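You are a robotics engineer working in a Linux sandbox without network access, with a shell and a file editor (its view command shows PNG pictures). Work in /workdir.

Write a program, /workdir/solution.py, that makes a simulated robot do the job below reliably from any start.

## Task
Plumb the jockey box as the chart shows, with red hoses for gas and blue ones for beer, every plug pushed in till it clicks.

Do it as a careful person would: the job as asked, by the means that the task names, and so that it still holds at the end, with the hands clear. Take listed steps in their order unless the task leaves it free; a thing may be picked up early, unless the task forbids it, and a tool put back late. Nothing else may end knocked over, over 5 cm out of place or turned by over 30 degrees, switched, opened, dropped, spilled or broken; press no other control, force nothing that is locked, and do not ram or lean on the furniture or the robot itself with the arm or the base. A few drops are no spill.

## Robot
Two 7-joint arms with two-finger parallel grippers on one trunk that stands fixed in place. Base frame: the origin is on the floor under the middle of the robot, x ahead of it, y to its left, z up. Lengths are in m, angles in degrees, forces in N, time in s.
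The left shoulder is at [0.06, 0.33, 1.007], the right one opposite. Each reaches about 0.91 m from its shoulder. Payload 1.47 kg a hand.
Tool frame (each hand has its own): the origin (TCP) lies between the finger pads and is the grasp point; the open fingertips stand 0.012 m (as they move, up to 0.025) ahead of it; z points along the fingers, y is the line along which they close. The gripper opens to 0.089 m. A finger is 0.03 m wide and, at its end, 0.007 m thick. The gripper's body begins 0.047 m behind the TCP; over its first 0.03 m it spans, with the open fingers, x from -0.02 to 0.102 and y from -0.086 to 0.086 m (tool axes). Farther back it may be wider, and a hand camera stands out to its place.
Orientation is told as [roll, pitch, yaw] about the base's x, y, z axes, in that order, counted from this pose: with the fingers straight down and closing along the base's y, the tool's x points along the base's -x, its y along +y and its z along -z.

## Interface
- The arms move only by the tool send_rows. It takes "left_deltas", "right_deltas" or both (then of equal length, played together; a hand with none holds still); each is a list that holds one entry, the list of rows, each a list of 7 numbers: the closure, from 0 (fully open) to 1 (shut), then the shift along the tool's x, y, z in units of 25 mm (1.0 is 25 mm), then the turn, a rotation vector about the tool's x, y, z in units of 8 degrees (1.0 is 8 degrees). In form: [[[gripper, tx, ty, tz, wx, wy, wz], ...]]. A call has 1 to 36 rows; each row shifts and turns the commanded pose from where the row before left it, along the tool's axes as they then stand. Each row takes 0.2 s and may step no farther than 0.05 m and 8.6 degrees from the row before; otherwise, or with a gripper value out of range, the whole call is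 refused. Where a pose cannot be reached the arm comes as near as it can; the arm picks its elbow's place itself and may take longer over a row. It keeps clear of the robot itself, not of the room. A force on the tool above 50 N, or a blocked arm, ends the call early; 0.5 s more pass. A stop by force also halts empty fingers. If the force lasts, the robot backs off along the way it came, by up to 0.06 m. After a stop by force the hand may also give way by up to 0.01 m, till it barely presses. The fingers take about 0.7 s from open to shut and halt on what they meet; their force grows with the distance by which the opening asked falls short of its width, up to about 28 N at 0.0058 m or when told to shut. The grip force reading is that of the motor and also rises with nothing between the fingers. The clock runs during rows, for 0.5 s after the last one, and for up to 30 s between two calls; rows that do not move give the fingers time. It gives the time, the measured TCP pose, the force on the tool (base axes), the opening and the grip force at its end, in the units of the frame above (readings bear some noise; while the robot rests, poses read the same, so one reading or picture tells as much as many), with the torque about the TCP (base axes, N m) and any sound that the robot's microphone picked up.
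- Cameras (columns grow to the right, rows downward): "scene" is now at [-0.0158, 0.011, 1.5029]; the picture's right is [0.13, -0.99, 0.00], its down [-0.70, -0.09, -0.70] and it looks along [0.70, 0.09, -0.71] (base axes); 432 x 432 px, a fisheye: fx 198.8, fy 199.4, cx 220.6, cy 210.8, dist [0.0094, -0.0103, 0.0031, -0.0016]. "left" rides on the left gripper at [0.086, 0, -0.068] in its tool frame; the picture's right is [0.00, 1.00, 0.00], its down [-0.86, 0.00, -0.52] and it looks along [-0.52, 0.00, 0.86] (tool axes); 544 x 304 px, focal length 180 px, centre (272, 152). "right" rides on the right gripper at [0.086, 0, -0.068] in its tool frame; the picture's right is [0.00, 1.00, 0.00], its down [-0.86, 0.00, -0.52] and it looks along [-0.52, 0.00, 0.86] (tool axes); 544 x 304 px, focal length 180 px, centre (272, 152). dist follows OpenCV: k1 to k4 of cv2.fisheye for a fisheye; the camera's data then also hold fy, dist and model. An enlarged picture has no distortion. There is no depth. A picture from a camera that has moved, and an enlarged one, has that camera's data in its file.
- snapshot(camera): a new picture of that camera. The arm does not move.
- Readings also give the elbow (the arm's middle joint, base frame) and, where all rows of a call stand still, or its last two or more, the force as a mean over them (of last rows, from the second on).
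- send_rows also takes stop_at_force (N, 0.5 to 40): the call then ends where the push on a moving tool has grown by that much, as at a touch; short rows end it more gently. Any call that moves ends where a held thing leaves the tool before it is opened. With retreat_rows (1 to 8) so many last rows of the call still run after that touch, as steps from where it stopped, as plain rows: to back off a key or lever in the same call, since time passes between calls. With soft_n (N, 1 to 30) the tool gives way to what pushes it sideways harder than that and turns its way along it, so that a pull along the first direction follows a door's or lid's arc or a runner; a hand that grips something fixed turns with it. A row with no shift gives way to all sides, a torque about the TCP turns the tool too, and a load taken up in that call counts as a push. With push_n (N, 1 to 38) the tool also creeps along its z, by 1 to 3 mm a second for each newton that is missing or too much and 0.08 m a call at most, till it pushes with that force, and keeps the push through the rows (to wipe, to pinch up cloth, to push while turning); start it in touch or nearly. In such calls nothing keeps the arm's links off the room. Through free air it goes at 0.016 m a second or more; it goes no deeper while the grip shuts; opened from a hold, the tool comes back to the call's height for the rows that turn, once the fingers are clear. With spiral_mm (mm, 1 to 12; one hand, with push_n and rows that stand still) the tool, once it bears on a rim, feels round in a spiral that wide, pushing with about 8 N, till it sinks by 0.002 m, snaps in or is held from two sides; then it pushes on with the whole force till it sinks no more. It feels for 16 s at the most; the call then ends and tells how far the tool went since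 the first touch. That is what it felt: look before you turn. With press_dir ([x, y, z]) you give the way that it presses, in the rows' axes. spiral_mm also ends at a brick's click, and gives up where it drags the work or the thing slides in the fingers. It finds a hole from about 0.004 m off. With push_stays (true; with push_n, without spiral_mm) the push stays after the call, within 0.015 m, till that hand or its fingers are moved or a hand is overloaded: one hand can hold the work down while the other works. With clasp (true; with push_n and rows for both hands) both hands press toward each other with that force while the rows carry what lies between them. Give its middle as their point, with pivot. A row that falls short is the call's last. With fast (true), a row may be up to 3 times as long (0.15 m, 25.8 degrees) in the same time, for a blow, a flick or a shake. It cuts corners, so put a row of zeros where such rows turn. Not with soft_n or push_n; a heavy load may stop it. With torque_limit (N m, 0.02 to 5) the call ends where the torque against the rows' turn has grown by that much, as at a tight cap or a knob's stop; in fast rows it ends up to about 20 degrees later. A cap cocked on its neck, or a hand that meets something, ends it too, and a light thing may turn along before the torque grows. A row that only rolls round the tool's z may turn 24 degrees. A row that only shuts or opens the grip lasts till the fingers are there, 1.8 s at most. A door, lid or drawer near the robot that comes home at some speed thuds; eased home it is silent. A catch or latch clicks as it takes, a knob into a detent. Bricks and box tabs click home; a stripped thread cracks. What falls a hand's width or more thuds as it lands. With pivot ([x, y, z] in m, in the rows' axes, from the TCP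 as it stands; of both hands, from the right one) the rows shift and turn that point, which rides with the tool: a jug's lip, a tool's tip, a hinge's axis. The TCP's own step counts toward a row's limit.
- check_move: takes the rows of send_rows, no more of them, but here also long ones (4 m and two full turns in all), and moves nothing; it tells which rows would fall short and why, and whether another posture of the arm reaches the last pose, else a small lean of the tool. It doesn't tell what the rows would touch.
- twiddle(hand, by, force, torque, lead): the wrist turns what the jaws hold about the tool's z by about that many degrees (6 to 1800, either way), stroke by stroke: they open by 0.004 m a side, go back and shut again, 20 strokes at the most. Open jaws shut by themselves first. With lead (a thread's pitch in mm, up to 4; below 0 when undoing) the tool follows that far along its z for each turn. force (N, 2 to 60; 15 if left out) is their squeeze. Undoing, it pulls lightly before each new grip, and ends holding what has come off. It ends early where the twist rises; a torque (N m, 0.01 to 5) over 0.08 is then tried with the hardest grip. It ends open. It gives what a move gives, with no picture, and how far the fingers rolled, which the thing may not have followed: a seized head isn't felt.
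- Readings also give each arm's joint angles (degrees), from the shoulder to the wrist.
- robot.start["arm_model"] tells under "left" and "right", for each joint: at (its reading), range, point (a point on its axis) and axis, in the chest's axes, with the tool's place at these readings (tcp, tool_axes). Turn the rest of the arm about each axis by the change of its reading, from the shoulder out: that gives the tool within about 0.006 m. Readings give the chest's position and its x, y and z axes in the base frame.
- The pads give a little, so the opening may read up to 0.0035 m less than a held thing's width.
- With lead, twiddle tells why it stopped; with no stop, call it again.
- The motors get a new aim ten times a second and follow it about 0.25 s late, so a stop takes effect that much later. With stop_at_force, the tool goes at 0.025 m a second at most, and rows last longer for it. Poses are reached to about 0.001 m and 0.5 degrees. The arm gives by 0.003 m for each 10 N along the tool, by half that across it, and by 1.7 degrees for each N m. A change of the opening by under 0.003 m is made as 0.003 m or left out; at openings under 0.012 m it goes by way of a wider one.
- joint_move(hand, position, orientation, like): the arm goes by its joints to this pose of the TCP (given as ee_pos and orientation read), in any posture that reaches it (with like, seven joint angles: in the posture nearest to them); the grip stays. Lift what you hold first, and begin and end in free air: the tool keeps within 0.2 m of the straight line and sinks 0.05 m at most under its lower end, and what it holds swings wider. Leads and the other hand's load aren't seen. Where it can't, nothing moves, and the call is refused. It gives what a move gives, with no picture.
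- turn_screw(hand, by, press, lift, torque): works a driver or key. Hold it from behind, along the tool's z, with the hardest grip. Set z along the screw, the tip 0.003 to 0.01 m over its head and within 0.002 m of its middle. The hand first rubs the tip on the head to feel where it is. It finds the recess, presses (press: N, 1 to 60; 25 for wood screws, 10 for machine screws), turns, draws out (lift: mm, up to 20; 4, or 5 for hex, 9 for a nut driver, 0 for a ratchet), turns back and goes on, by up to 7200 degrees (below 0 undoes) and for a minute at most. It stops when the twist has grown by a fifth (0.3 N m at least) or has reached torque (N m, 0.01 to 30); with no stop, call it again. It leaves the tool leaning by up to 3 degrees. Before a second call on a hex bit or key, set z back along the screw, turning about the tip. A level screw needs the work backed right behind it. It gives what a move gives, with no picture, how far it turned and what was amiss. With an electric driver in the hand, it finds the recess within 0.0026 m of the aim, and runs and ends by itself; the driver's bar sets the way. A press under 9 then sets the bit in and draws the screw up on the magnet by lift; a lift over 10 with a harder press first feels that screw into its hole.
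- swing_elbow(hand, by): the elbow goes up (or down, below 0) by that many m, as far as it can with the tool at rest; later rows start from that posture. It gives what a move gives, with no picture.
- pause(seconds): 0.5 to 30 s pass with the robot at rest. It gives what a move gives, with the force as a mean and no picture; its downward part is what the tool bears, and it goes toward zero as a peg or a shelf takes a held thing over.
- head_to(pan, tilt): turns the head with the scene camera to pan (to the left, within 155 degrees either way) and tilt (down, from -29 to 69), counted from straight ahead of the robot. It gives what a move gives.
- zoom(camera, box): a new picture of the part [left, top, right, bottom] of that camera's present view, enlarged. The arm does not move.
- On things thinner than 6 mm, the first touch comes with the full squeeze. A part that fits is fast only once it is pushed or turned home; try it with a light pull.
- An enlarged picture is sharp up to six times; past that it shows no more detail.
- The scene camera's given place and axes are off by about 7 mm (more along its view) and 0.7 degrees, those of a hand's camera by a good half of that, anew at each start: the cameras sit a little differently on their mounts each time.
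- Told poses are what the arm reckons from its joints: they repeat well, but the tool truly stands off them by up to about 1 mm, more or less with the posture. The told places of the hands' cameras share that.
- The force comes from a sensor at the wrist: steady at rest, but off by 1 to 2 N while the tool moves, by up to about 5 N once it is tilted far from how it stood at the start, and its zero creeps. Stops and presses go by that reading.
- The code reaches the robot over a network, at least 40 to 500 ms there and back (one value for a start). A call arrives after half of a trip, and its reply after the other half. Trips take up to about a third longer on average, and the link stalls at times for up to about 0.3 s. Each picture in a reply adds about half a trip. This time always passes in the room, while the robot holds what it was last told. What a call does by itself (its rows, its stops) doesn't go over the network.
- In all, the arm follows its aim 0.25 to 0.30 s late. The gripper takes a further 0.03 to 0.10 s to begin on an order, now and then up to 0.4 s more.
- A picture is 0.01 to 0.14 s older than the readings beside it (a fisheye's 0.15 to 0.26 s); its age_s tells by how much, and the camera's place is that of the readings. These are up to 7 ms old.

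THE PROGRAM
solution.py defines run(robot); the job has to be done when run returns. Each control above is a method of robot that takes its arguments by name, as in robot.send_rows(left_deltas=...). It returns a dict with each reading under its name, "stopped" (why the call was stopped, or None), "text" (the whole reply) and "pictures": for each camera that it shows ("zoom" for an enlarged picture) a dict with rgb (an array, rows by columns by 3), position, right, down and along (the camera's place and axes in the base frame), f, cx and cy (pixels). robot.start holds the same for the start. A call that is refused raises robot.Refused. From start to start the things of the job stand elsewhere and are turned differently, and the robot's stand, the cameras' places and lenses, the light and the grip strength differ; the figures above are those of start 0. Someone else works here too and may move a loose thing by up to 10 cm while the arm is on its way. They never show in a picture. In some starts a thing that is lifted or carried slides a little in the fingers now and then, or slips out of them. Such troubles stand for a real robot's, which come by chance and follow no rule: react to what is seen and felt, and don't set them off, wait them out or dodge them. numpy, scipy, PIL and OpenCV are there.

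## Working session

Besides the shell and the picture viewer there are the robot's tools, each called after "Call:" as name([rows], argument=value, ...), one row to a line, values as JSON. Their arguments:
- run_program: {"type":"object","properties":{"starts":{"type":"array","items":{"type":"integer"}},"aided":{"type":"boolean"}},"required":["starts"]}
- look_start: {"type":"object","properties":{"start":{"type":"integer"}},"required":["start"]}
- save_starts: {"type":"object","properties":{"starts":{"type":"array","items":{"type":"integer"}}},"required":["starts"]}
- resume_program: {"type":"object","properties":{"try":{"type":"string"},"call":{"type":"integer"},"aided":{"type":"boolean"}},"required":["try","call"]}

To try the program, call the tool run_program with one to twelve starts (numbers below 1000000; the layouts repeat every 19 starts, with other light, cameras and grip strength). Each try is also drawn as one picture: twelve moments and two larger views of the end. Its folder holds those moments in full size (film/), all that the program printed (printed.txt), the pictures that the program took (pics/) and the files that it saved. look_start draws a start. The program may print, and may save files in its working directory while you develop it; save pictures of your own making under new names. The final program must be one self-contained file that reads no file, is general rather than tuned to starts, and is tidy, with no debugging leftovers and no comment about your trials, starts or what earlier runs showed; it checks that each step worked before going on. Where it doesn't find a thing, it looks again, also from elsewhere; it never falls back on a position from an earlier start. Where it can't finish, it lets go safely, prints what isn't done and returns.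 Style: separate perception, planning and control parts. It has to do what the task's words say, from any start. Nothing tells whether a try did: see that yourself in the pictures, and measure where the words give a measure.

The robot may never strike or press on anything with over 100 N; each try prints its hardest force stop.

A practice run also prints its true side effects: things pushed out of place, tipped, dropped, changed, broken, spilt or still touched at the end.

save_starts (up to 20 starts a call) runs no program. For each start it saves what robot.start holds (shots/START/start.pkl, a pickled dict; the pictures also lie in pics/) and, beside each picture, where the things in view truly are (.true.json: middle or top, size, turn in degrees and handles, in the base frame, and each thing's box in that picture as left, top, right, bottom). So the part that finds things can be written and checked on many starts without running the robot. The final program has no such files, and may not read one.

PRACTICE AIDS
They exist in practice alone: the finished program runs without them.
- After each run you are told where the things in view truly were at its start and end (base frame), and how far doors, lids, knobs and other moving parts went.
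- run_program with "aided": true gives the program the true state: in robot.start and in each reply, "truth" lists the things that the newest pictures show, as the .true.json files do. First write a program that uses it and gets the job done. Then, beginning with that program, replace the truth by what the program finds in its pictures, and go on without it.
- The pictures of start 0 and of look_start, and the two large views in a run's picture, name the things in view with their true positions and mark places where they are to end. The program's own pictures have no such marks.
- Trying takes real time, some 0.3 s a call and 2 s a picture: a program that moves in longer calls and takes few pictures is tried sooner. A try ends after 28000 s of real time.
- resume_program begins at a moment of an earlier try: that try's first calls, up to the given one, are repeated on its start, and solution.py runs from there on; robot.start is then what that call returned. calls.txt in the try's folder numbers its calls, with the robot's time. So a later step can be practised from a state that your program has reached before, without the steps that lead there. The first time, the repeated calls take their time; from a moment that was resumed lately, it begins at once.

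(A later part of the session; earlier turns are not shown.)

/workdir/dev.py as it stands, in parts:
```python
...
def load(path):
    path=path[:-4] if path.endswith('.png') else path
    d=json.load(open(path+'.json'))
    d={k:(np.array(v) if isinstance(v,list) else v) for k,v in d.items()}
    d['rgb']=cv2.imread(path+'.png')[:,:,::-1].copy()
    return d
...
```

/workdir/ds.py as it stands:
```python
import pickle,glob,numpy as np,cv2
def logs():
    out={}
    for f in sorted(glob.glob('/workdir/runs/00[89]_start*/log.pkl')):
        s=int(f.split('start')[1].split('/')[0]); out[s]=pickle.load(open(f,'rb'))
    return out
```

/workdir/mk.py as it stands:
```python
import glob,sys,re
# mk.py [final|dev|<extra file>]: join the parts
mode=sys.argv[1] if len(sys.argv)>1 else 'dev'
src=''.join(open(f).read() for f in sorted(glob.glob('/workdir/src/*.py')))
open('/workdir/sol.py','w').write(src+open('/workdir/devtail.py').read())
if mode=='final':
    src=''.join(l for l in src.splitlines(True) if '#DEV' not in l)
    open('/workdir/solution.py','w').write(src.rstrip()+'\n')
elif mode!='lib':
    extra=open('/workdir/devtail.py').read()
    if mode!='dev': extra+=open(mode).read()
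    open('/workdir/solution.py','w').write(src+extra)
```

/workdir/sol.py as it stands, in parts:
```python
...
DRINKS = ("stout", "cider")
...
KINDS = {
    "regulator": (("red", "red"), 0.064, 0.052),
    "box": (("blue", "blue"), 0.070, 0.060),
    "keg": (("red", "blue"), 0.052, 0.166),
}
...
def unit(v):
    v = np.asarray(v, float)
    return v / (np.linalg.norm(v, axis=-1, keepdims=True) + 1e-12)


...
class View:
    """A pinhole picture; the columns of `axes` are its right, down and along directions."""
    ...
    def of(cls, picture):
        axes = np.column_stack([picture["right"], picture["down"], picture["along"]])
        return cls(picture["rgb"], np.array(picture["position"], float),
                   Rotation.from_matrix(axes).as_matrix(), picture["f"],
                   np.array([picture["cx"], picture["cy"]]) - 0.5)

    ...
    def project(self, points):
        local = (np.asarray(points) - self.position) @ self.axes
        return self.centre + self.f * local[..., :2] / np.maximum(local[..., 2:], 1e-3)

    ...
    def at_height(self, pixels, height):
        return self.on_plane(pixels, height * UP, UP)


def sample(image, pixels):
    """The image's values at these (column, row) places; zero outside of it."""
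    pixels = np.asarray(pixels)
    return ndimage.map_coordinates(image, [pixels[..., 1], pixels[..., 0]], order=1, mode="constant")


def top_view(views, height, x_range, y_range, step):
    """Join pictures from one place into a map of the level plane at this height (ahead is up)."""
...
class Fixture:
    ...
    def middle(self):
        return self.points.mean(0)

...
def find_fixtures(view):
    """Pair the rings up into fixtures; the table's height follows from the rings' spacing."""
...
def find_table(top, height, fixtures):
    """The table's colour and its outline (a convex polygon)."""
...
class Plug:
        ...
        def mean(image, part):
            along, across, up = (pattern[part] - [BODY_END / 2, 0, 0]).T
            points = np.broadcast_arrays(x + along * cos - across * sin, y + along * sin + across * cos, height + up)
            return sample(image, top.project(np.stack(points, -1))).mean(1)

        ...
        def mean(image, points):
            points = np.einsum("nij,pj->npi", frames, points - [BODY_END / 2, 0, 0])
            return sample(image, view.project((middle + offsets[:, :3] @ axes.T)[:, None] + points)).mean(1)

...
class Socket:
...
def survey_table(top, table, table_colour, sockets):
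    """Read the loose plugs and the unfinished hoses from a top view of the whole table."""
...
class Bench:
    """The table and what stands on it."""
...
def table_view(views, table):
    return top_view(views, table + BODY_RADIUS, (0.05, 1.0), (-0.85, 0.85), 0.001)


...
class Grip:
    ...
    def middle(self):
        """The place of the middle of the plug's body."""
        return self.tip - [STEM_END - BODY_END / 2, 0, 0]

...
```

View /workdir/v/lay0.png

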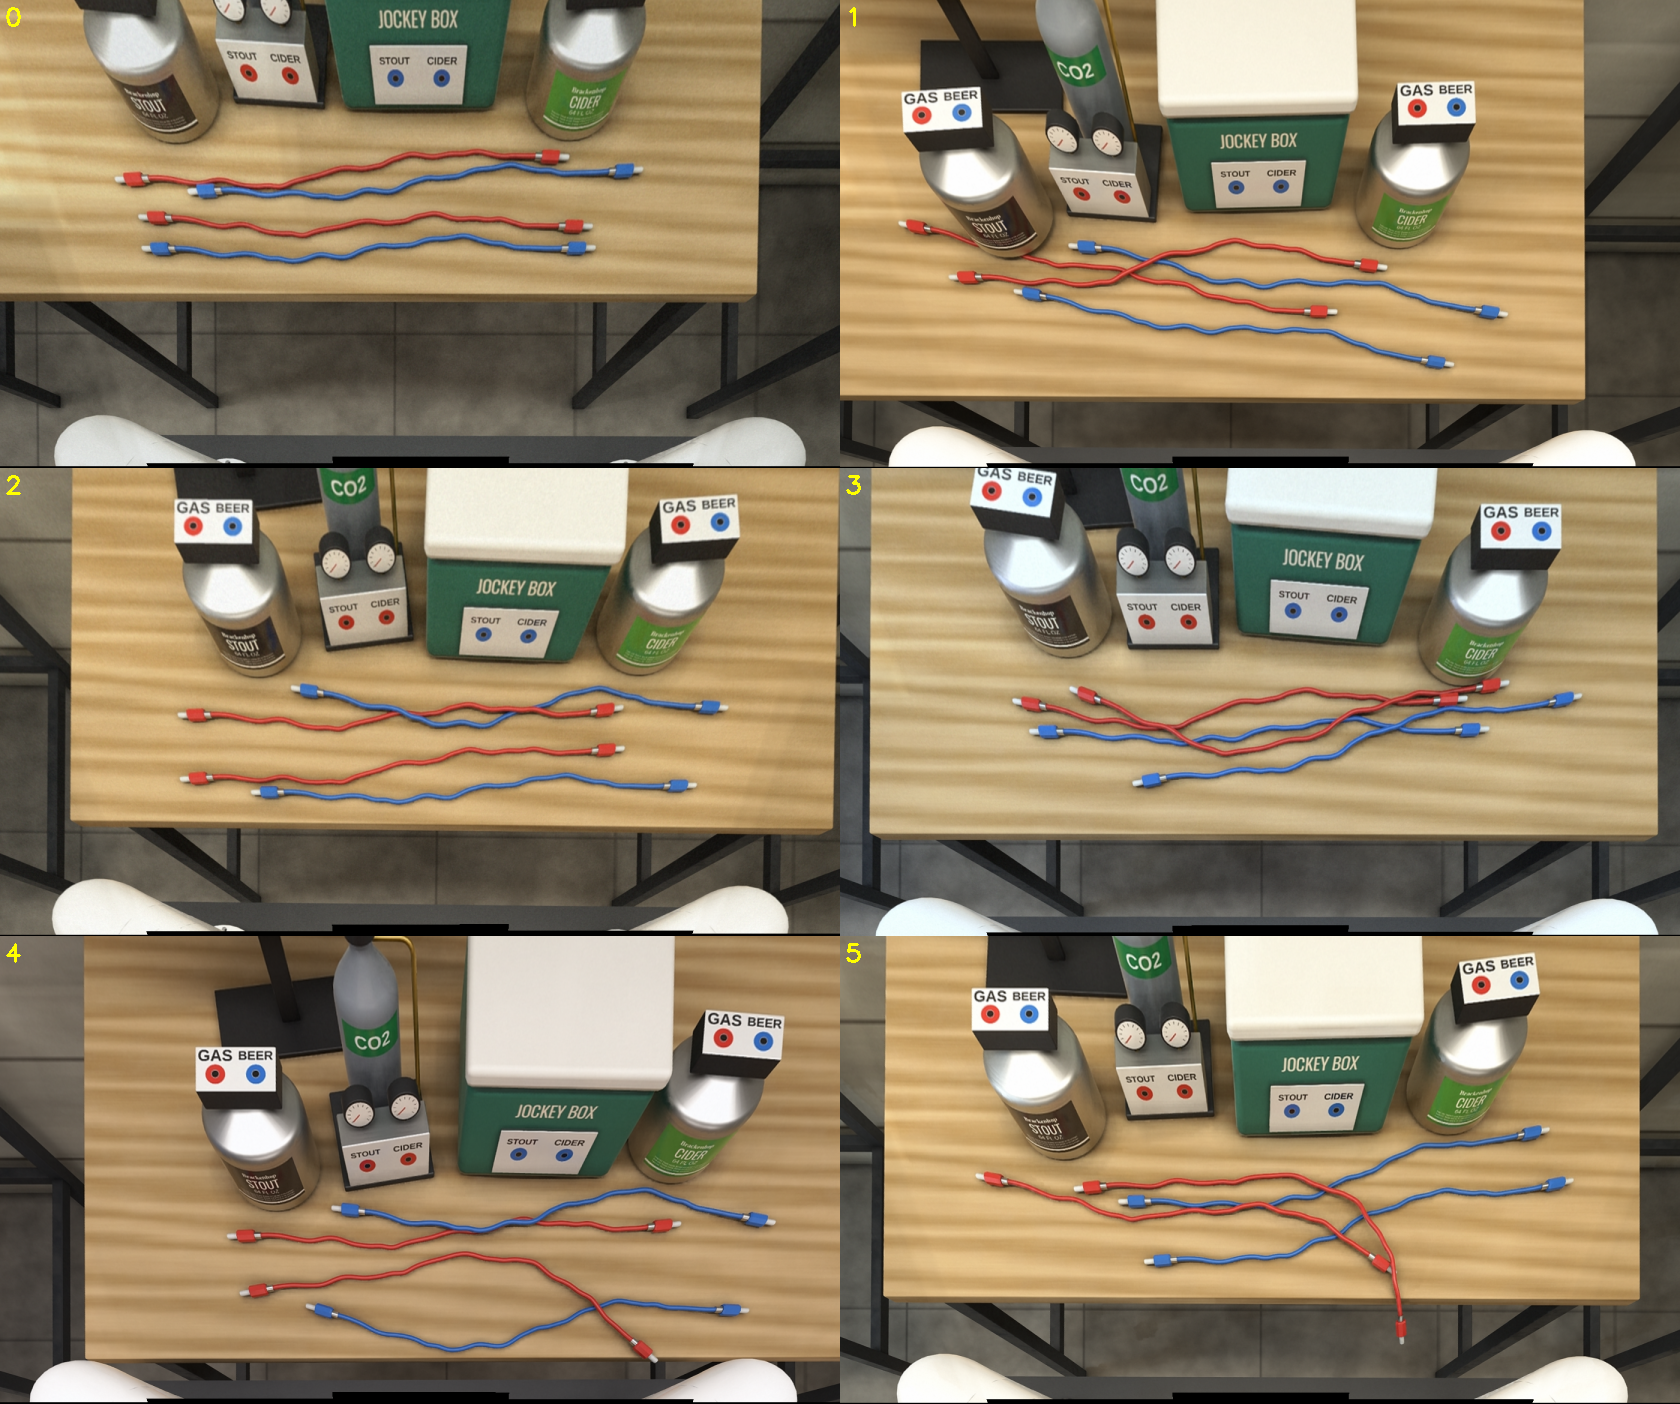

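View /workdir/v/lay1.png

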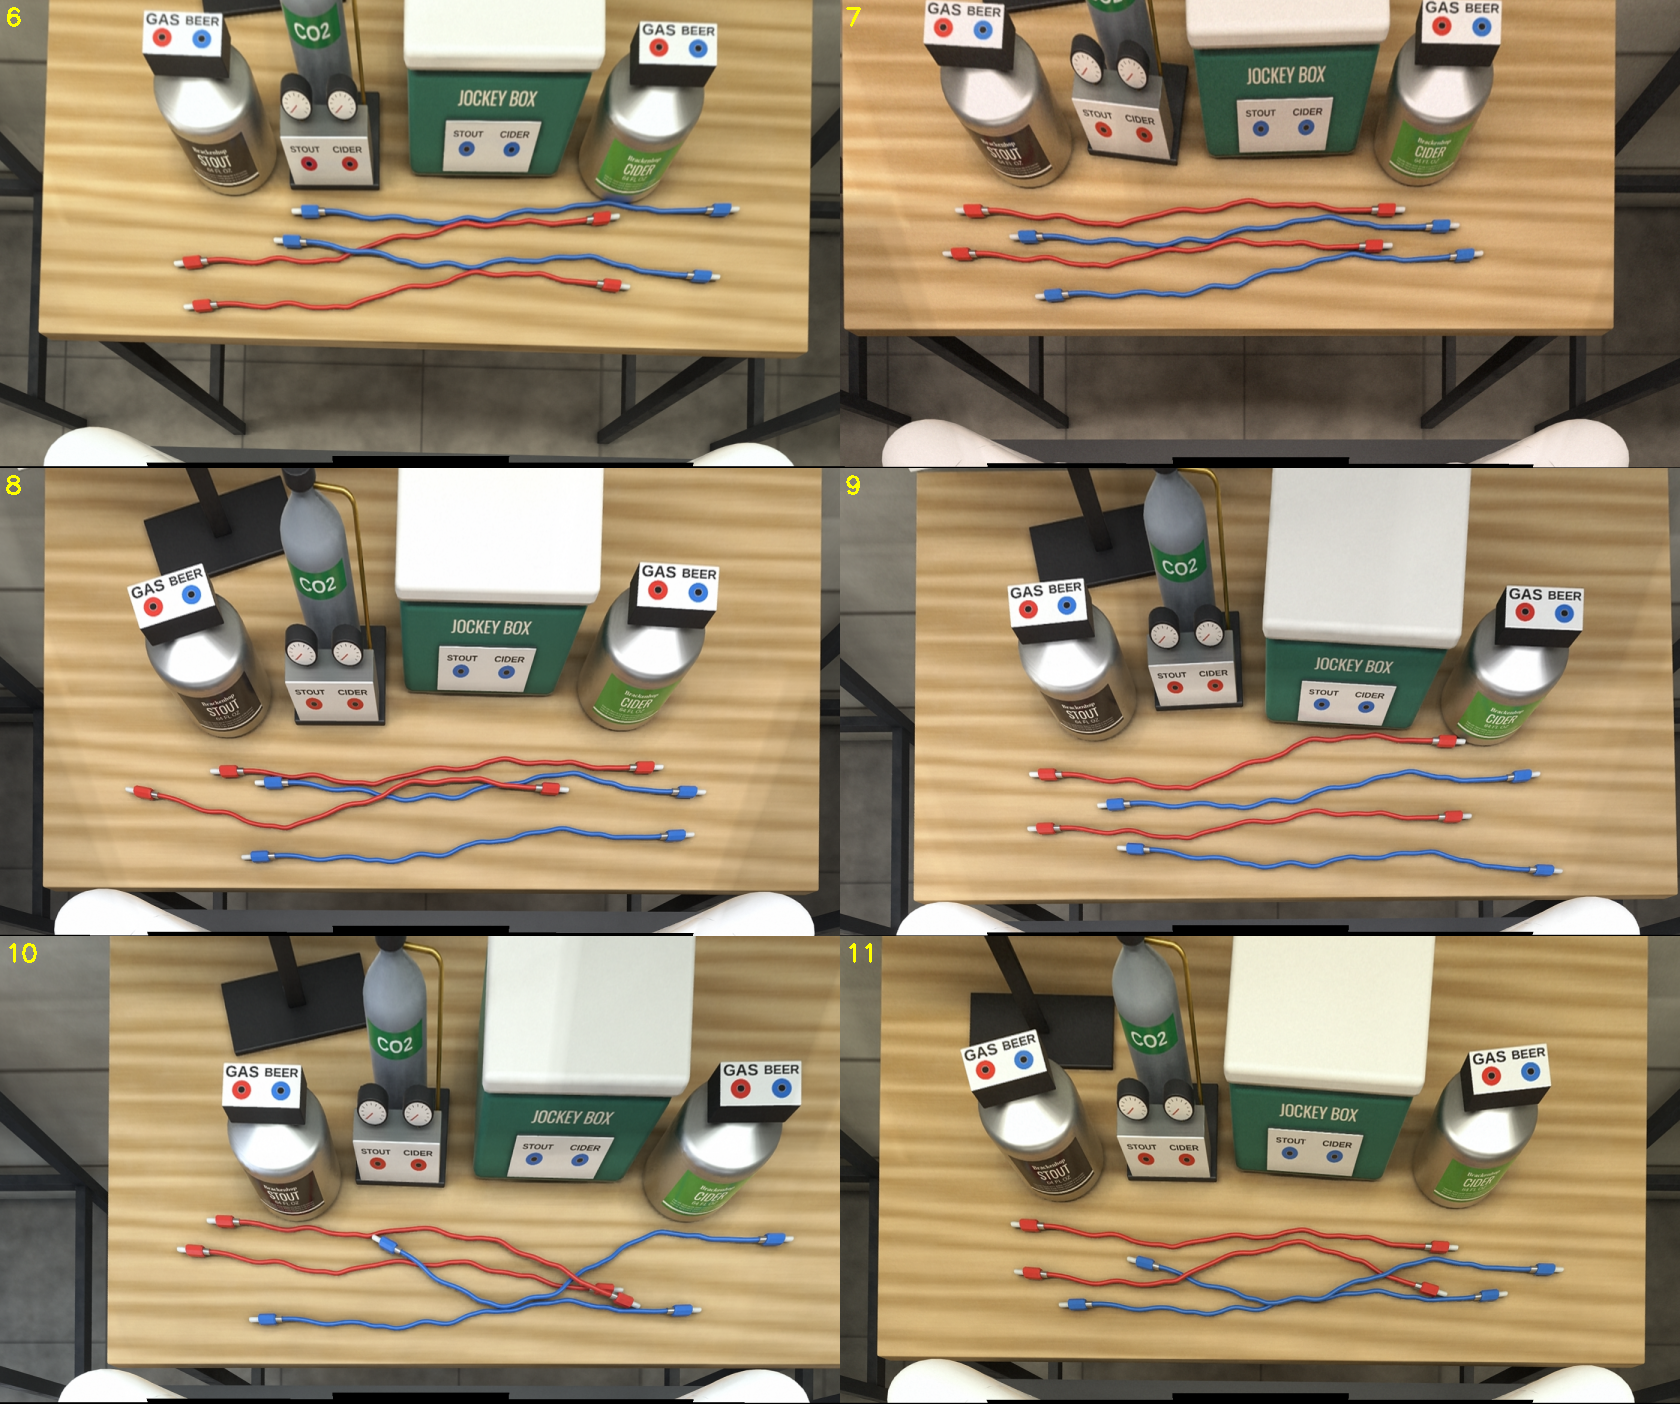

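View /workdir/v/lay2.png

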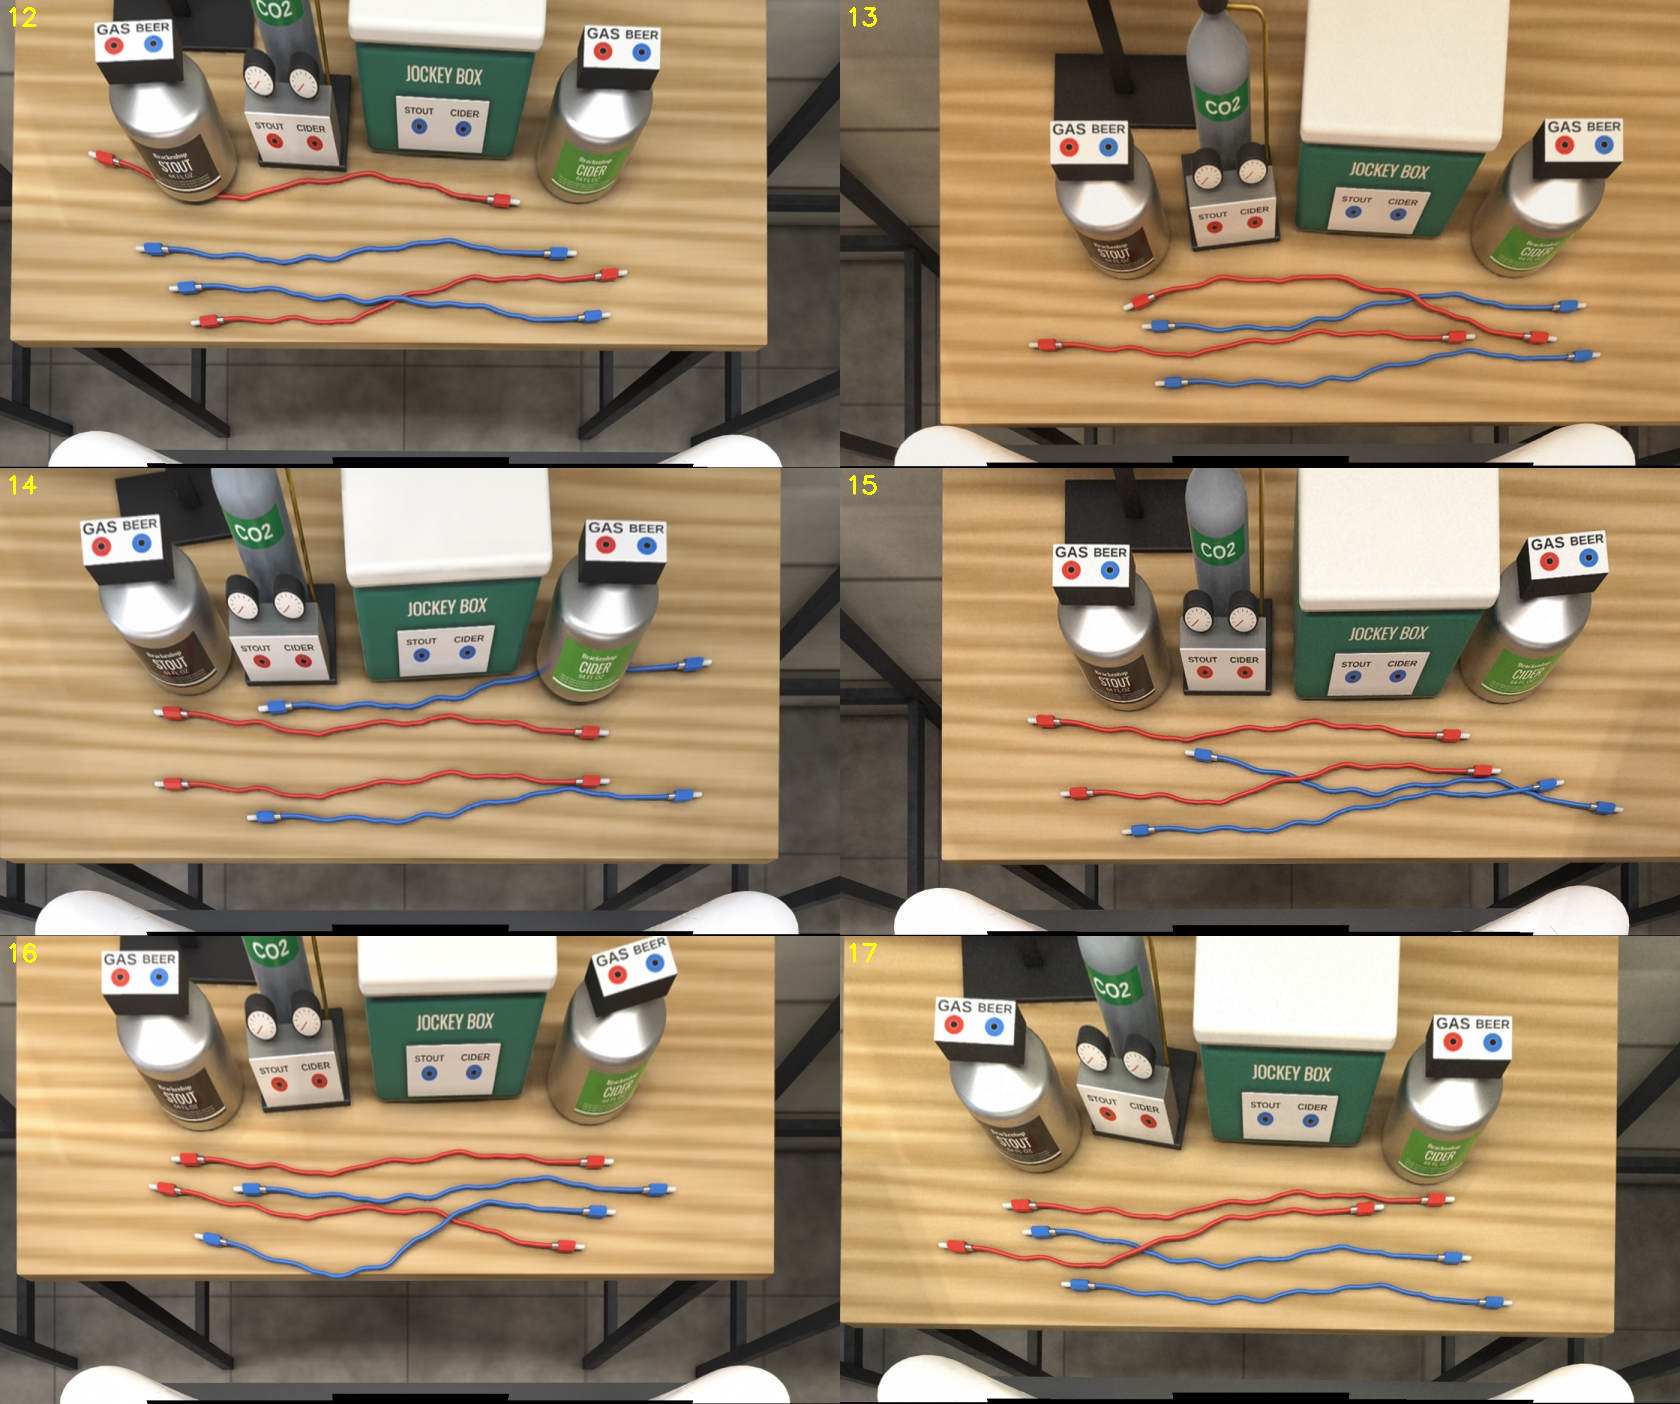

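```bash
cd /workdir && python - <<'E'
import json,glob,pickle,numpy as np
for s in (0,1,12,14):
    f=glob.glob(f'shots/{s}/pics/*scene.true.json')[0]
    t=json.load(open(f))
    t=t if isinstance(t,list) else t.get('things',t)
    print(s)
    for o in t:
        if s==0 or 'keg' in str(o.get('name')): print('  ',{k:v for k,v in o.items() if k!='box'})
st=pickle.load(open('shots/0/start.pkl','rb'))
print(json.dumps(st['arm_model']['left']))
E
tail -30 runs/022_start50/printed.txt; grep -n "keg" runs/022_start60/log.txt | head; grep -n "^  *keg\|^   keg" runs/022_start50/log.txt
```

```text
0
   {'name': 'blue hose', 'centre': [0.47, 0.097, 0.744], 'corners': [[0.469, -0.223, 0.748], [0.468, 0.417, 0.748], [0.468, 0.417, 0.748], [0.469, -0.223, 0.748]], 'top_z': 0.748}
   {'name': 'blue hose plug', 'centre': [0.468, 0.443, 0.748], 'size': [0.017, 0.017, 0.055], 'yaw': 178.0, 'tilt': 90, 'foot_top_z': [0.74, 0.757]}
   {'name': 'blue hose plug', 'centre': [0.469, -0.248, 0.748], 'size': [0.017, 0.017, 0.055], 'yaw': 176.0, 'tilt': 90, 'foot_top_z': [0.74, 0.757]}
   {'name': 'red hose', 'centre': [0.511, 0.103, 0.744], 'corners': [[0.505, -0.218, 0.748], [0.518, 0.422, 0.748], [0.518, 0.422, 0.748], [0.505, -0.218, 0.748]], 'top_z': 0.748}
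   {'name': 'red hose plug', 'centre': [0.518, 0.448, 0.748], 'size': [0.017, 0.017, 0.055], 'yaw': 176.0, 'tilt': 90, 'foot_top_z': [0.74, 0.757]}
   {'name': 'red hose plug', 'centre': [0.505, -0.243, 0.748], 'size': [0.017, 0.017, 0.055], 'yaw': 177.0, 'tilt': 90, 'foot_top_z': [0.74, 0.757]}
   {'name': 'blue hose', 'centre': [0.579, 0.021, 0.744], 'corners': [[0.594, -0.299, 0.748], [0.563, 0.341, 0.748], [0.563, 0.341, 0.748], [0.594, -0.299, 0.748]], 'top_z': 0.748}
   {'name': 'blue hose plug', 'centre': [0.562, 0.367, 0.748], 'size': [0.017, 0.017, 0.055], 'yaw': 176.0, 'tilt': 90, 'foot_top_z': [0.74, 0.757]}
   {'name': 'blue hose plug', 'centre': [0.595, -0.324, 0.748], 'size': [0.017, 0.017, 0.055], 'yaw': 127.0, 'tilt': 90, 'foot_top_z': [0.74, 0.757]}
   {'name': 'red hose', 'centre': [0.6, 0.141, 0.744], 'corners': [[0.619, -0.178, 0.748], [0.582, 0.461, 0.748], [0.582, 0.461, 0.748], [0.619, -0.178, 0.748]], 'top_z': 0.748}
   {'name': 'red hose plug', 'centre': [0.581, 0.486, 0.748], 'size': [0.017, 0.017, 0.055], 'yaw': 166.0, 'tilt': 90, 'foot_top_z': [0.74, 0.757]}
   {'name': 'red hose plug', 'centre': [0.617, -0.204, 0.748], 'size': [0.017, 0.017, 0.055], 'yaw': 129.0, 'tilt': 90, 'foot_top_z': [0.74, 0.757]}
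1
12
14
{"at": [59.1, -28.3, -21.05, 111.2, -9.84, 95.41, -140.58], "range": [[-175.0, 175.0], [-116.0, 118.0], [-175.0, 175.0], [-3.0, 181.0], [-175.0, 175.0], [-95.0, 178.0], [-175.0, 175.0]], "point": [[0.06, 0.33, 0.0], [0.06, 0.33, 0.0], [-0.0113, 0.4492, 0.258], [0.027, 0.4219, 0.2812], [0.2932, 0.22, 0.3894], [0.2932, 0.22, 0.3894], [0.3519, 0.1718, 0.2924]], "axis": [[0.0, 0.0, -1.0], [0.8581, 0.5135, 0.0], [0.2435, -0.4068, -0.8805], [0.6384, 0.7506, -0.1703], [-0.7688, 0.6325, -0.0941], [0.6353, 0.7722, -0.0001], [0.0002, 0.0, 1.0]], "slides": [false, false, false, false, false, false, false], "tcp": [0.3518, 0.1718, 0.1426], "tool_axes": [[-1.0, 0.0004, 0.0002], [0.0004, 1.0, 0.0], [-0.0002, 0.0, -1.0]]}
not done: ['the red stout socket of the regulator', 'the blue cider socket of the keg', 'the red stout socket of the keg']
15:table 0.7402 [('l', 'keg', True), ('l', 'keg', True), ('l', 'keg', True), ('l', 'keg', True), ('l', 'reg', True), ('l', 'reg', True), ('r', 'keg', True), ('r', 'keg', True), ('r', 'keg', True), ('r', 'keg', True), ('r', 'box', True), ('r', 'box', True)]
19:   keg ('cider', 'cider') [[614.0, -300.6, 906.4], [613.9, -352.8, 906.3]] 52.2
20:   keg ('stout', 'stout') [[664.1, 347.7, 906.5], [656.3, 296.4, 906.5]] 51.9
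154:PLAN left blue plug [0.438 0.363 0.749] [65.  0.] 0.032 -> the blue stout socket of the keg [0.657 0.295 0.981] [120.   0.]
247:PLAN left red plug [ 0.492 -0.243  0.749] [-42.   0.] 0.032 -> the red stout socket of the keg [0.665 0.346 0.981] [120.   0.]
324:PLAN right blue plug [ 0.498 -0.483  0.749] [-73.   0.] 0.032 -> the blue cider socket of the keg [ 0.615 -0.352  0.981] [-120.    0.]
377:PLAN right red plug [0.521 0.017 0.749] [-22.   0.] 0.032 -> the red cider socket of the keg [ 0.615 -0.3    0.981] [-150.    0.]
19:   keg ('cider', 'cider') [[662.1, -247.5, 906.3], [661.0, -299.7, 906.1]] 52.2
20:   keg ('stout', 'stout') [[660.0, 406.5, 910.9], [664.2, 355.0, 909.9]] 51.7
```

```bash
cd /workdir && cat > t13.py <<'E'
from ds import *; from sol import *; import sol
L={s%19:l for s,l in logs().items()}
ims=[]
for k,(x,y) in ((1,(0.52,0.41)),(12,(0.6,0.44)),(14,(0.53,-0.28)),(2,(0.42,0.05)),(3,(0.45,-0.25)),(10,(0.28,-0.2))):
    views=[View.of(t) for t in L[k]['tiles']]
    top=top_view(views,0.745,(x-0.12,x+0.12),(y-0.2,y+0.2),0.0005)
    ims.append(top.rgb[:,:,::-1].copy()[:480,:800]); cv2.putText(ims[-1],str(k),(5,25),0,0.8,(0,255,255),2)
h=min(i.shape[0] for i in ims); w=min(i.shape[1] for i in ims)
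ims=[i[:h,:w] for i in ims]
cv2.imwrite('v/a.png',np.vstack([np.hstack(ims[i:i+2]) for i in range(0,6,2)]))
E
python t13.py
```

```text
(no output)
```

View /workdir/v/a.png

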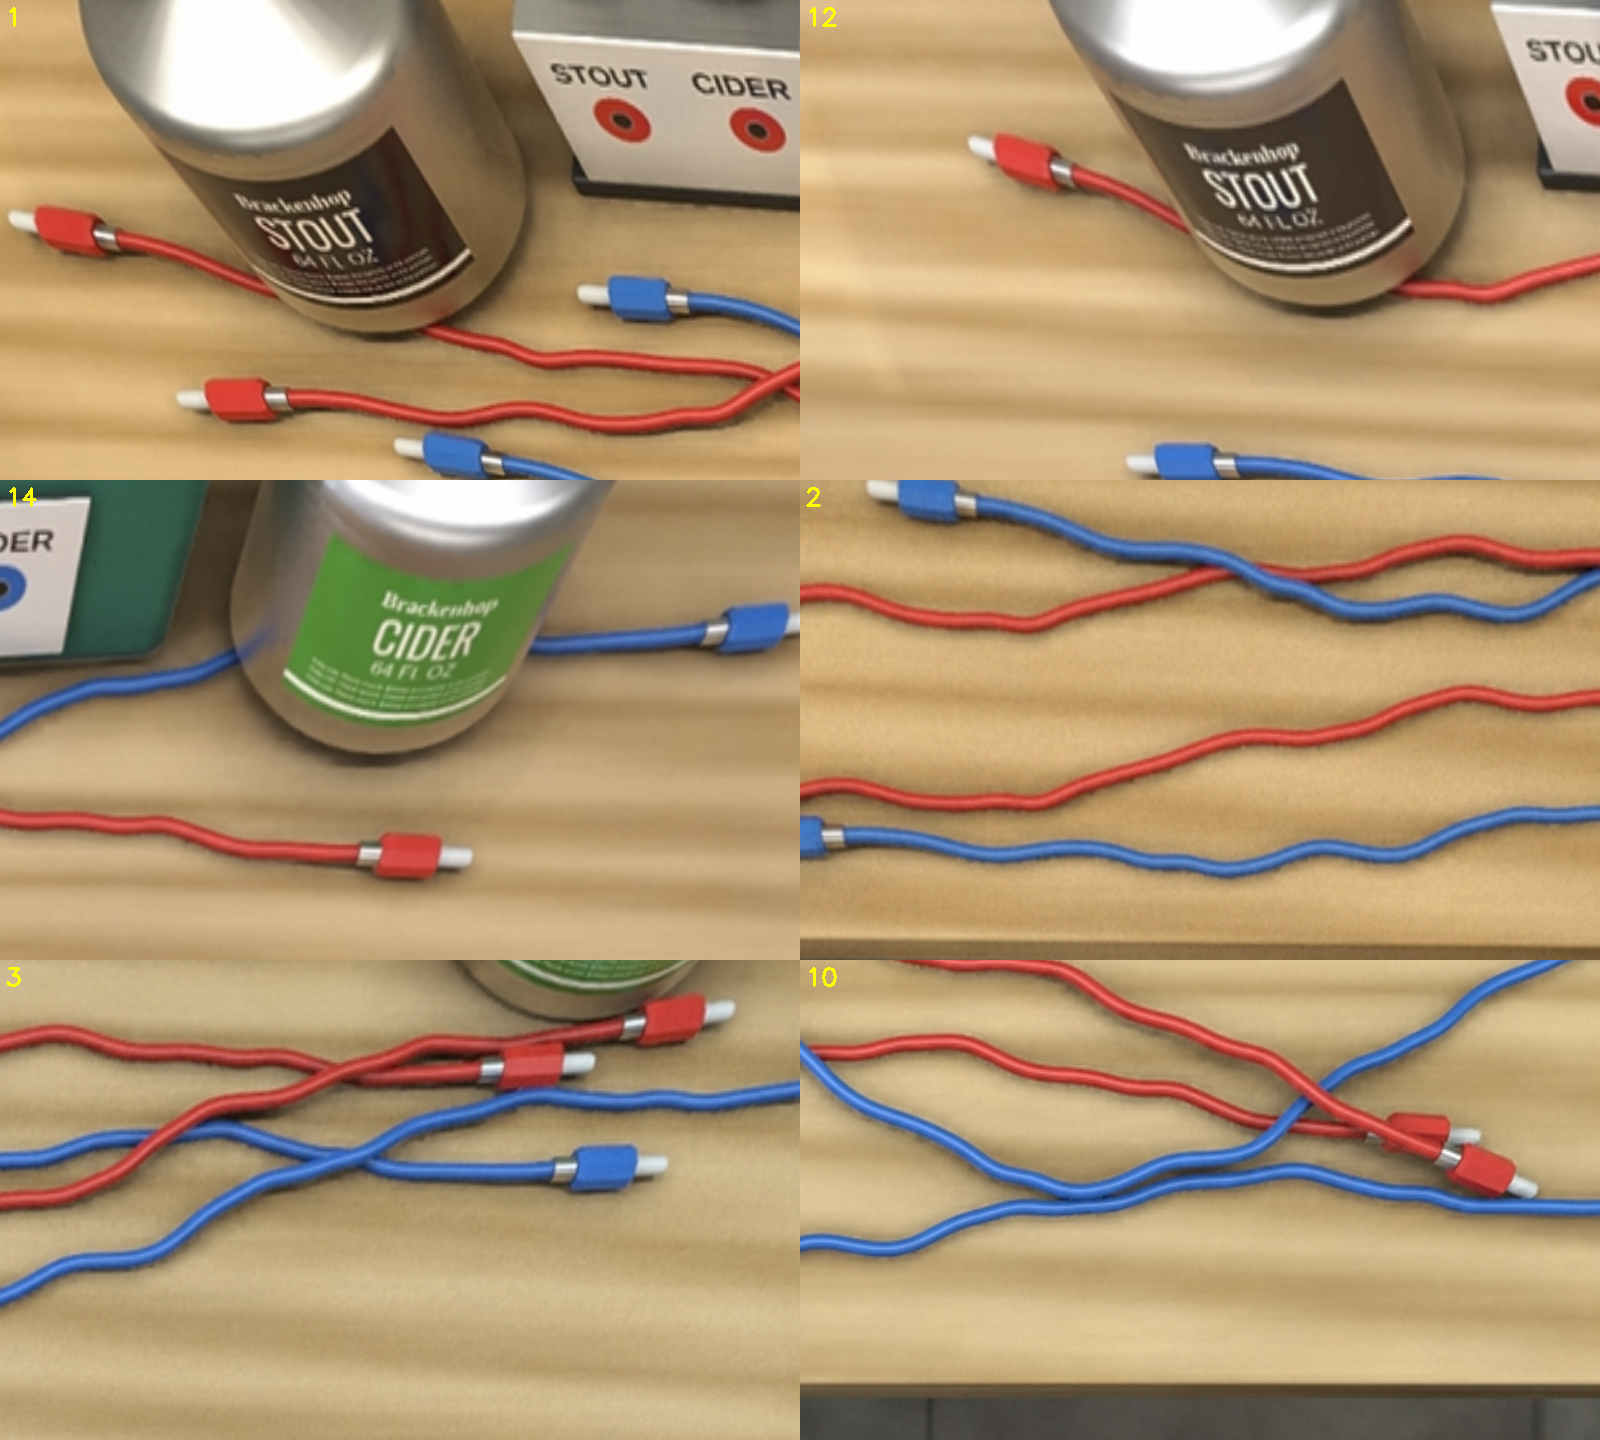

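```bash
cd /workdir && python - <<'E'
import json,glob,pickle,numpy as np
for s in (14,):
    for f in glob.glob(f'shots/{s}/pics/*.true.json'):
        t=json.load(open(f)); print(f, type(t), list(t)[:5] if isinstance(t,dict) else len(t))
        t=t if isinstance(t,list) else t.get('things',t)
        print([o['name'] for o in t])
E
sed -n 370,425p runs/022_start60/log.txt | cut -c1-230; ls runs/022_start60 runs/022_start60/film
```

```text
shots/14/pics/000_scene.true.json <class 'dict'> ['time_s', 'things']
['blue hose', 'blue hose plug', 'blue hose plug', 'red hose', 'red hose plug', 'red hose plug', 'blue hose', 'blue hose plug', 'blue hose plug', 'red hose', 'red hose plug', 'red hose plug', 'twin gas regulator']
shots/14/pics/000_right.true.json <class 'dict'> ['time_s', 'things']
['blue hose', 'blue hose plug', 'blue hose plug', 'red hose', 'red hose plug', 'red hose plug', 'blue hose', 'blue hose plug', 'blue hose plug', 'red hose', 'red hose plug', 'red hose plug', 'twin gas regulator']
shots/14/pics/000_left.true.json <class 'dict'> ['time_s', 'things']
['blue hose', 'blue hose plug', 'blue hose plug', 'red hose', 'red hose plug', 'red hose plug', 'blue hose', 'blue hose plug', 'blue hose plug', 'red hose', 'red hose plug', 'red hose plug', 'twin gas regulator']
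   t931.8 l [0.4203, 0.0051, 0.7437] [0.1, -0.2, -23.7] F[0.1, -0.3, 0.0] T[0.05, 0.0, 0.01] w0.0056 q[58, 23, -16, 125, 11, 33, -170]  
   t951.5 l [0.4009, 0.0783, 0.7604] [0.0, -0.2, -23.2] F[0.1, -0.3, -0.1] T[0.04, 0.0, 0.01] w0.0056 q[59, 12, -22, 139, 8, 30, -173] {'stop_at_force': 10} 
   t953.1 l [0.4012, 0.0783, 0.7449] [0.0, 0.2, -23.3] F[0.1, -0.3, -0.1] T[0.03, -0.01, 0.02] w0.0056 q[58, 15, -20, 138, 11, 29, -175] {'stop_at_force': 4} 
   t954.2 l [0.4013, 0.0782, 0.7451] [-0.1, 0.2, -23.2] F[0.0, -0.3, 0.0] T[0.05, -0.01, 0.02] w0.0256 q[58, 15, -20, 138, 11, 29, -175]  
   t958.1 l [0.4007, 0.0781, 0.8256] [-0.1, 0.2, -23.2] F[0.0, 0.1, 0.2] T[0.0, -0.01, 0.02] w0.0256 q[58, 2, -22, 136, 1, 42, -168] {'stop_at_force': 8} 
   t964.2 l [0.2016, 0.55, 1.1295] [0.0, -0.3, 44.5] F[0.0, 0.0, 0.2] T[0.01, -0.02, 0.02] w0.0256 q[25, -61, -33, 116, -33, 116, -144]  
SURVEY 14 call 528 {'red': inf, 'blue': 0.0} ['r S(reg,cider)-P(0.54,0.01,-22,0.99) 0.705']
PLAN right red plug [0.521 0.017 0.749] [-22.   0.] 0.032 -> the red cider socket of the keg [ 0.615 -0.3    0.981] [-150.    0.]
   t970.3 r [0.1999, -0.5499, 1.1299] [0.1, -0.1, -44.8] F[-0.2, 0.6, 0.3] T[-0.08, -0.04, 0.01] w0.0317 q[28, -63, -33, 116, -34, 118, -142]  
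   t975.0 r [0.5019, -0.0005, 1.059] [-0.2, -8.4, -22.1] F[0.0, 0.1, 0.1] T[0.0, 0.0, 0.01] w0.0317 q[49, 11, -10, 86, -6, 79, -118]  
   t986.2 r [0.5219, 0.0159, 0.7988] [0.1, -15.9, -22.1] F[0.2, 0.3, 0.7] T[-0.02, 0.06, 0.01] w0.0317 q[52, 27, -11, 110, -15, 37, -104] {'stop_at_force': 8} 
   sight 0.98 [ 0. -1.  0.] 0.8 0.05
   t988.4 r [0.5213, 0.016, 0.7715] [0.0, -15.9, -21.0] F[0.0, 0.4, 0.8] T[-0.03, 0.04, 0.01] w0.0317 q[53, 30, -13, 111, -14, 33, -106] {'stop_at_force': 8} 
   t990.5 r [0.5214, 0.0158, 0.7504] [0.1, -16.4, -21.1] F[0.5, 0.3, 0.4] T[-0.02, 0.09, 0.0] w0.0317 q[53, 32, -13, 112, -15, 30, -104] {'stop_at_force': 4} 
   t991.4 r [0.521, 0.0156, 0.7492] [0.1, -16.4, -21.1] F[0.6, 0.2, 0.5] T[-0.01, 0.11, -0.01] w0.0317 q[53, 32, -13, 112, -15, 30, -104]  
   t992.4 r [0.5214, 0.0156, 0.7481] [0.1, -16.4, -21.1] F[0.0, 0.2, 0.3] T[-0.01, 0.02, 0.01] w0.0317 q[53, 32, -13, 112, -15, 30, -104]  
   t993.3 r [0.5213, 0.0157, 0.7473] [0.1, -16.4, -21.1] F[0.2, 0.2, 1.4] T[-0.03, 0.1, 0.01] w0.0317 q[53, 33, -13, 112, -15, 30, -104]  
   t994.2 r [0.5214, 0.0157, 0.7473] [0.1, -16.4, -21.1] F[0.1, -0.2, 2.9] T[-0.04, 0.12, 0.01] w0.0317 q[53, 33, -13, 112, -15, 30, -104]  
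   touch 0.1 [0.2 0.1]
   t995.1 r [0.5213, 0.0157, 0.7473] [0.1, -16.4, -21.1] F[0.7, 0.3, 1.2] T[-0.04, 0.07, 0.02] w0.0317 q[53, 33, -13, 112, -15, 30, -104]  
   t996.5 r [0.5212, 0.0154, 0.7477] [0.0, -16.4, -21.0] F[0.2, -0.2, 1.8] T[-0.08, 0.12, -0.01] w0.0167 q[53, 32, -13, 112, -15, 30, -104]  
   t1019.8 r [0.6141, -0.3005, 0.9803] [-0.9, 74.2, -151.0] F[-0.3, 0.6, 0.0] T[0.06, 0.06, 0.02] w0.0167 q[28, -5, -37, 140, 120, 42, -143] {'stop_at_force': 10} 
   ring 0.84 [0.4 0.  0. ] plug 0.31 [-0.   0.2  0.3] 3.2
   held08 standoff [35.  0.  1.] call 543
   t1022.6 r [0.6162, -0.3001, 0.9542] [-0.3, 70.7, -150.4] F[-0.3, 0.1, 0.5] T[0.04, 0.09, 0.02] w0.0167 q[28, -1, -36, 139, 120, 41, -142] {'stop_at_force': 8} 
   t1023.7 r [0.6159, -0.2996, 0.9456] [-0.3, 70.7, -150.4] F[0.0, 0.0, 0.3] T[0.06, 0.06, 0.06] w0.0167 q[28, 0, -36, 139, 121, 42, -143] {'stop_at_force': 6} 
   t1026.0 r [0.6161, -0.2992, 0.9365] [0.3, 71.2, -149.3] F[0.4, -0.3, 6.6] T[0.08, 0.0, 0.06] w0.0167 q[28, 2, -36, 140, 122, 45, -145] {'stop_at_force': 9} 
   mouth 0.0 0.0 4.7
   t1027.0 r [0.6161, -0.2989, 0.9318] [0.7, 70.9, -149.3] F[-0.2, 1.0, 4.3] T[0.18, 0.0, 0.11] w0.0167 q[28, 2, -36, 140, 123, 45, -146]  
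   t1027.9 r [0.6163, -0.2988, 0.9313] [0.7, 71.0, -149.3] F[-2.5, 0.5, 7.6] T[0.2, 0.03, 0.13] w0.0167 q[28, 3, -36, 140, 123, 46, -146]  
   t1028.8 r [0.6164, -0.2991, 0.9308] [-0.7, 71.1, -151.0] F[-1.4, 0.0, 10.3] T[0.25, -0.08, 0.16] w0.0167 q[28, 3, -36, 140, 123, 45, -146]  
   t1029.7 r [0.6163, -0.299, 0.9297] [-0.3, 71.2, -149.9] F[-3.4, 0.9, 14.7] T[0.24, -0.03, 0.09] w0.0167 q[27, 3, -36, 140, 122, 46, -145]  
   t1030.7 r [0.6161, -0.2991, 0.9293] [0.0, 71.4, -150.0] F[-3.2, 0.0, 17.5] T[0.23, -0.11, 0.08] w0.0167 q[27, 3, -36, 140, 124, 46, -146]  
   t1031.6 r [0.616, -0.2989, 0.9249] [2.3, 71.2, -148.1] F[0.1, 1.8, 15.4] T[0.32, -0.22, 0.0] w0.0167 q[28, 4, -36, 140, 125, 46, -148]  ['heard: snap']
   pressed 5 True 16.3 [-0.6 -0.7] [ 0.4  1.2 15.4]
   t1032.5 r [0.6161, -0.2988, 0.925] [2.3, 70.5, -148.3] F[8.0, 0.7, 0.2] T[0.19, -0.26, 0.0] w0.0167 q[28, 3, -36, 140, 124, 45, -147]  
   t1034.5 r [0.616, -0.2989, 0.9248] [2.3, 70.6, -148.4] F[0.2, 0.1, 0.2] T[0.07, 0.08, 0.0] w0.0317 q[28, 3, -36, 140, 125, 45, -147]  
   t1038.4 r [0.5481, -0.3364, 0.9511] [-0.6, 70.0, -150.5] F[0.3, -0.1, 0.3] T[0.07, 0.1, 0.04] w0.0317 q[23, -15, -38, 150, 109, 39, -142] {'stop_at_force': 8} 
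   t1044.7 r [0.2006, -0.5508, 1.1315] [0.0, -0.1, -44.6] F[-0.3, 0.6, 0.4] T[-0.06, -0.04, 0.0] w0.0317 q[9, -53, -31, 117, -26, 110, -156]  
SURVEY 15 call 568 {'red': 0.0, 'blue': 0.0} []
runs/022_start60:
calls.txt
film
film.png
held01.pkl
held02.pkl
held03.pkl
held04.pkl
held05.pkl
held06.pkl
held07.pkl
held08.pkl
log.txt
pics
printed.txt
solution.py
state01.pkl
state02.pkl
state03.pkl
state04.pkl
state05.pkl
state06.pkl
state07.pkl
state08.pkl
state09.pkl
state10.pkl
state11.pkl
state12.pkl
state13.pkl
state14.pkl
state15.pkl
sv01.jpg
sv02.jpg
sv03.jpg
sv04.jpg
sv05.jpg
sv06.jpg
sv07.jpg
sv08.jpg
sv09.jpg
sv10.jpg
sv11.jpg
sv12.jpg
sv13.jpg
sv14.jpg
sv15.jpg
top01.png
top02.png
top03.png
top04.png
top05.png
top06.png
top07.png
top08.png
top09.png
top10.png
top11.png
top12.png
top13.png
top14.png
top15.png

runs/022_start60/film:
00_0s.png
01_24s.png
02_65s.png
03_98s.png
04_154s.png
05_201s.png
06_310s.png
07_404s.png
08_585s.png
09_725s.png
10_975s.png
11_1049s.png
```

```bash
cd /workdir && cat > common.py <<'E'
from ds import *; from sol import *; import sol, time, os, pickle
def layouts():
    """(top, bench, survey) per layout, cached tops"""
    out={}
    for s,l in sorted(logs().items(),key=lambda kv:kv[0]%19):
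        views=[View.of(t) for t in l['tiles']]
        top=table_view(views,0.74)
        fx,h=find_fixtures(top)
        for f in fx:
            f.points=top.at_height(top.project(f.points),0.74+KINDS[f.kind][2]); f.drinks=DRINKS if f.kind!='keg' else (DRINKS[int(f.middle[1]<0)],)*2
        b=Bench(0.74,fx); b.colour,b.outline=find_table(top,0.74,fx); b.sockets=[Socket(f,i) for f in fx for i in (0,1)]
        yield s%19,top,b,survey_table(top,0.74,b.colour,b.sockets)
E
cat > t14.py <<'E'
from common import *
def crossings(a,b):
    d,j=cKDTree(b[:,:2]).query(a[:,:2])
    t=np.gradient(b,axis=0)[j]
    side=np.sign(np.cross(t,a-b[j])[:,2])
    return [(i,j[i]) for i in np.flatnonzero((side[:-1]!=side[1:])&(d[:-1]<0.004))]
def rough(pic,px,i,n):
    seg=px[max(i-n,0):i+n+1]
    t=unit(seg[-1]-seg[0]); nrm=np.array([-t[1],t[0]]); s=np.linspace(-1,1,len(seg))[:,None]
    best=9
    for tilt in np.linspace(-2,2,5):
      for bow in np.linspace(-2,2,5):
        line=seg[0]+(s+1)/2*(seg[-1]-seg[0])
        mid=(seg[len(seg)//2]-line[len(seg)//2])@nrm
        line=line+nrm*(tilt*s+(bow+mid)*(1-s*s)-bow/2)
        pts=line[:,None]+nrm*np.arange(-2.5,2.6,1)[:,None]
        v=np.stack([sample(pic[...,c],pts) for c in range(3)],-1)
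        best=min(best,v.std(0).mean())
    return best
ims=[]
for k,top,b,sv in layouts():
    pic=cv2.GaussianBlur(np.log(top.rgb.astype(np.float32)+15),(0,0),0.6)
    for A,B in itertools.combinations(sv.hoses,2):
        for i,j in crossings(A.path,B.path):
            pa,pb=top.project(A.path),top.project(B.path)
            ta,tb=(unit(p[min(q+6,len(p)-1)]-p[max(q-6,0)]) for p,q in((pa,i),(pb,j)))
            sin=abs(ta[0]*tb[1]-ta[1]*tb[0]); n=int(np.clip(3.5/max(sin,0.01),4,9))
            ra,rb=rough(pic,pa,i,n),rough(pic,pb,j,n)
            c=np.round(pa[i]).astype(int)
            im=cv2.resize(top.rgb[c[1]-25:c[1]+25,c[0]-45:c[0]+45,::-1],None,fx=3,fy=3,interpolation=cv2.INTER_CUBIC)
            P,q=(pa,i) if ra<rb else (pb,j)
            for e in (-16,16):
                u=((P[np.clip(q+e,0,len(P)-1)]-c+[45,25])*3).astype(int); cv2.circle(im,tuple(u),4,(0,255,255),-1)
            cv2.putText(im,f'{k} {min(ra,rb):.3f} {max(ra,rb):.3f}',(3,15),0,0.5,(0,0,0),1); ims.append(im)
while len(ims)%6: ims.append(ims[0]*0)
cv2.imwrite('v/a.png',np.vstack([np.hstack(ims[i:i+6]) for i in range(0,len(ims),6)]))
E
python mk.py lib && python t14.py
```

```text
(no output)
```

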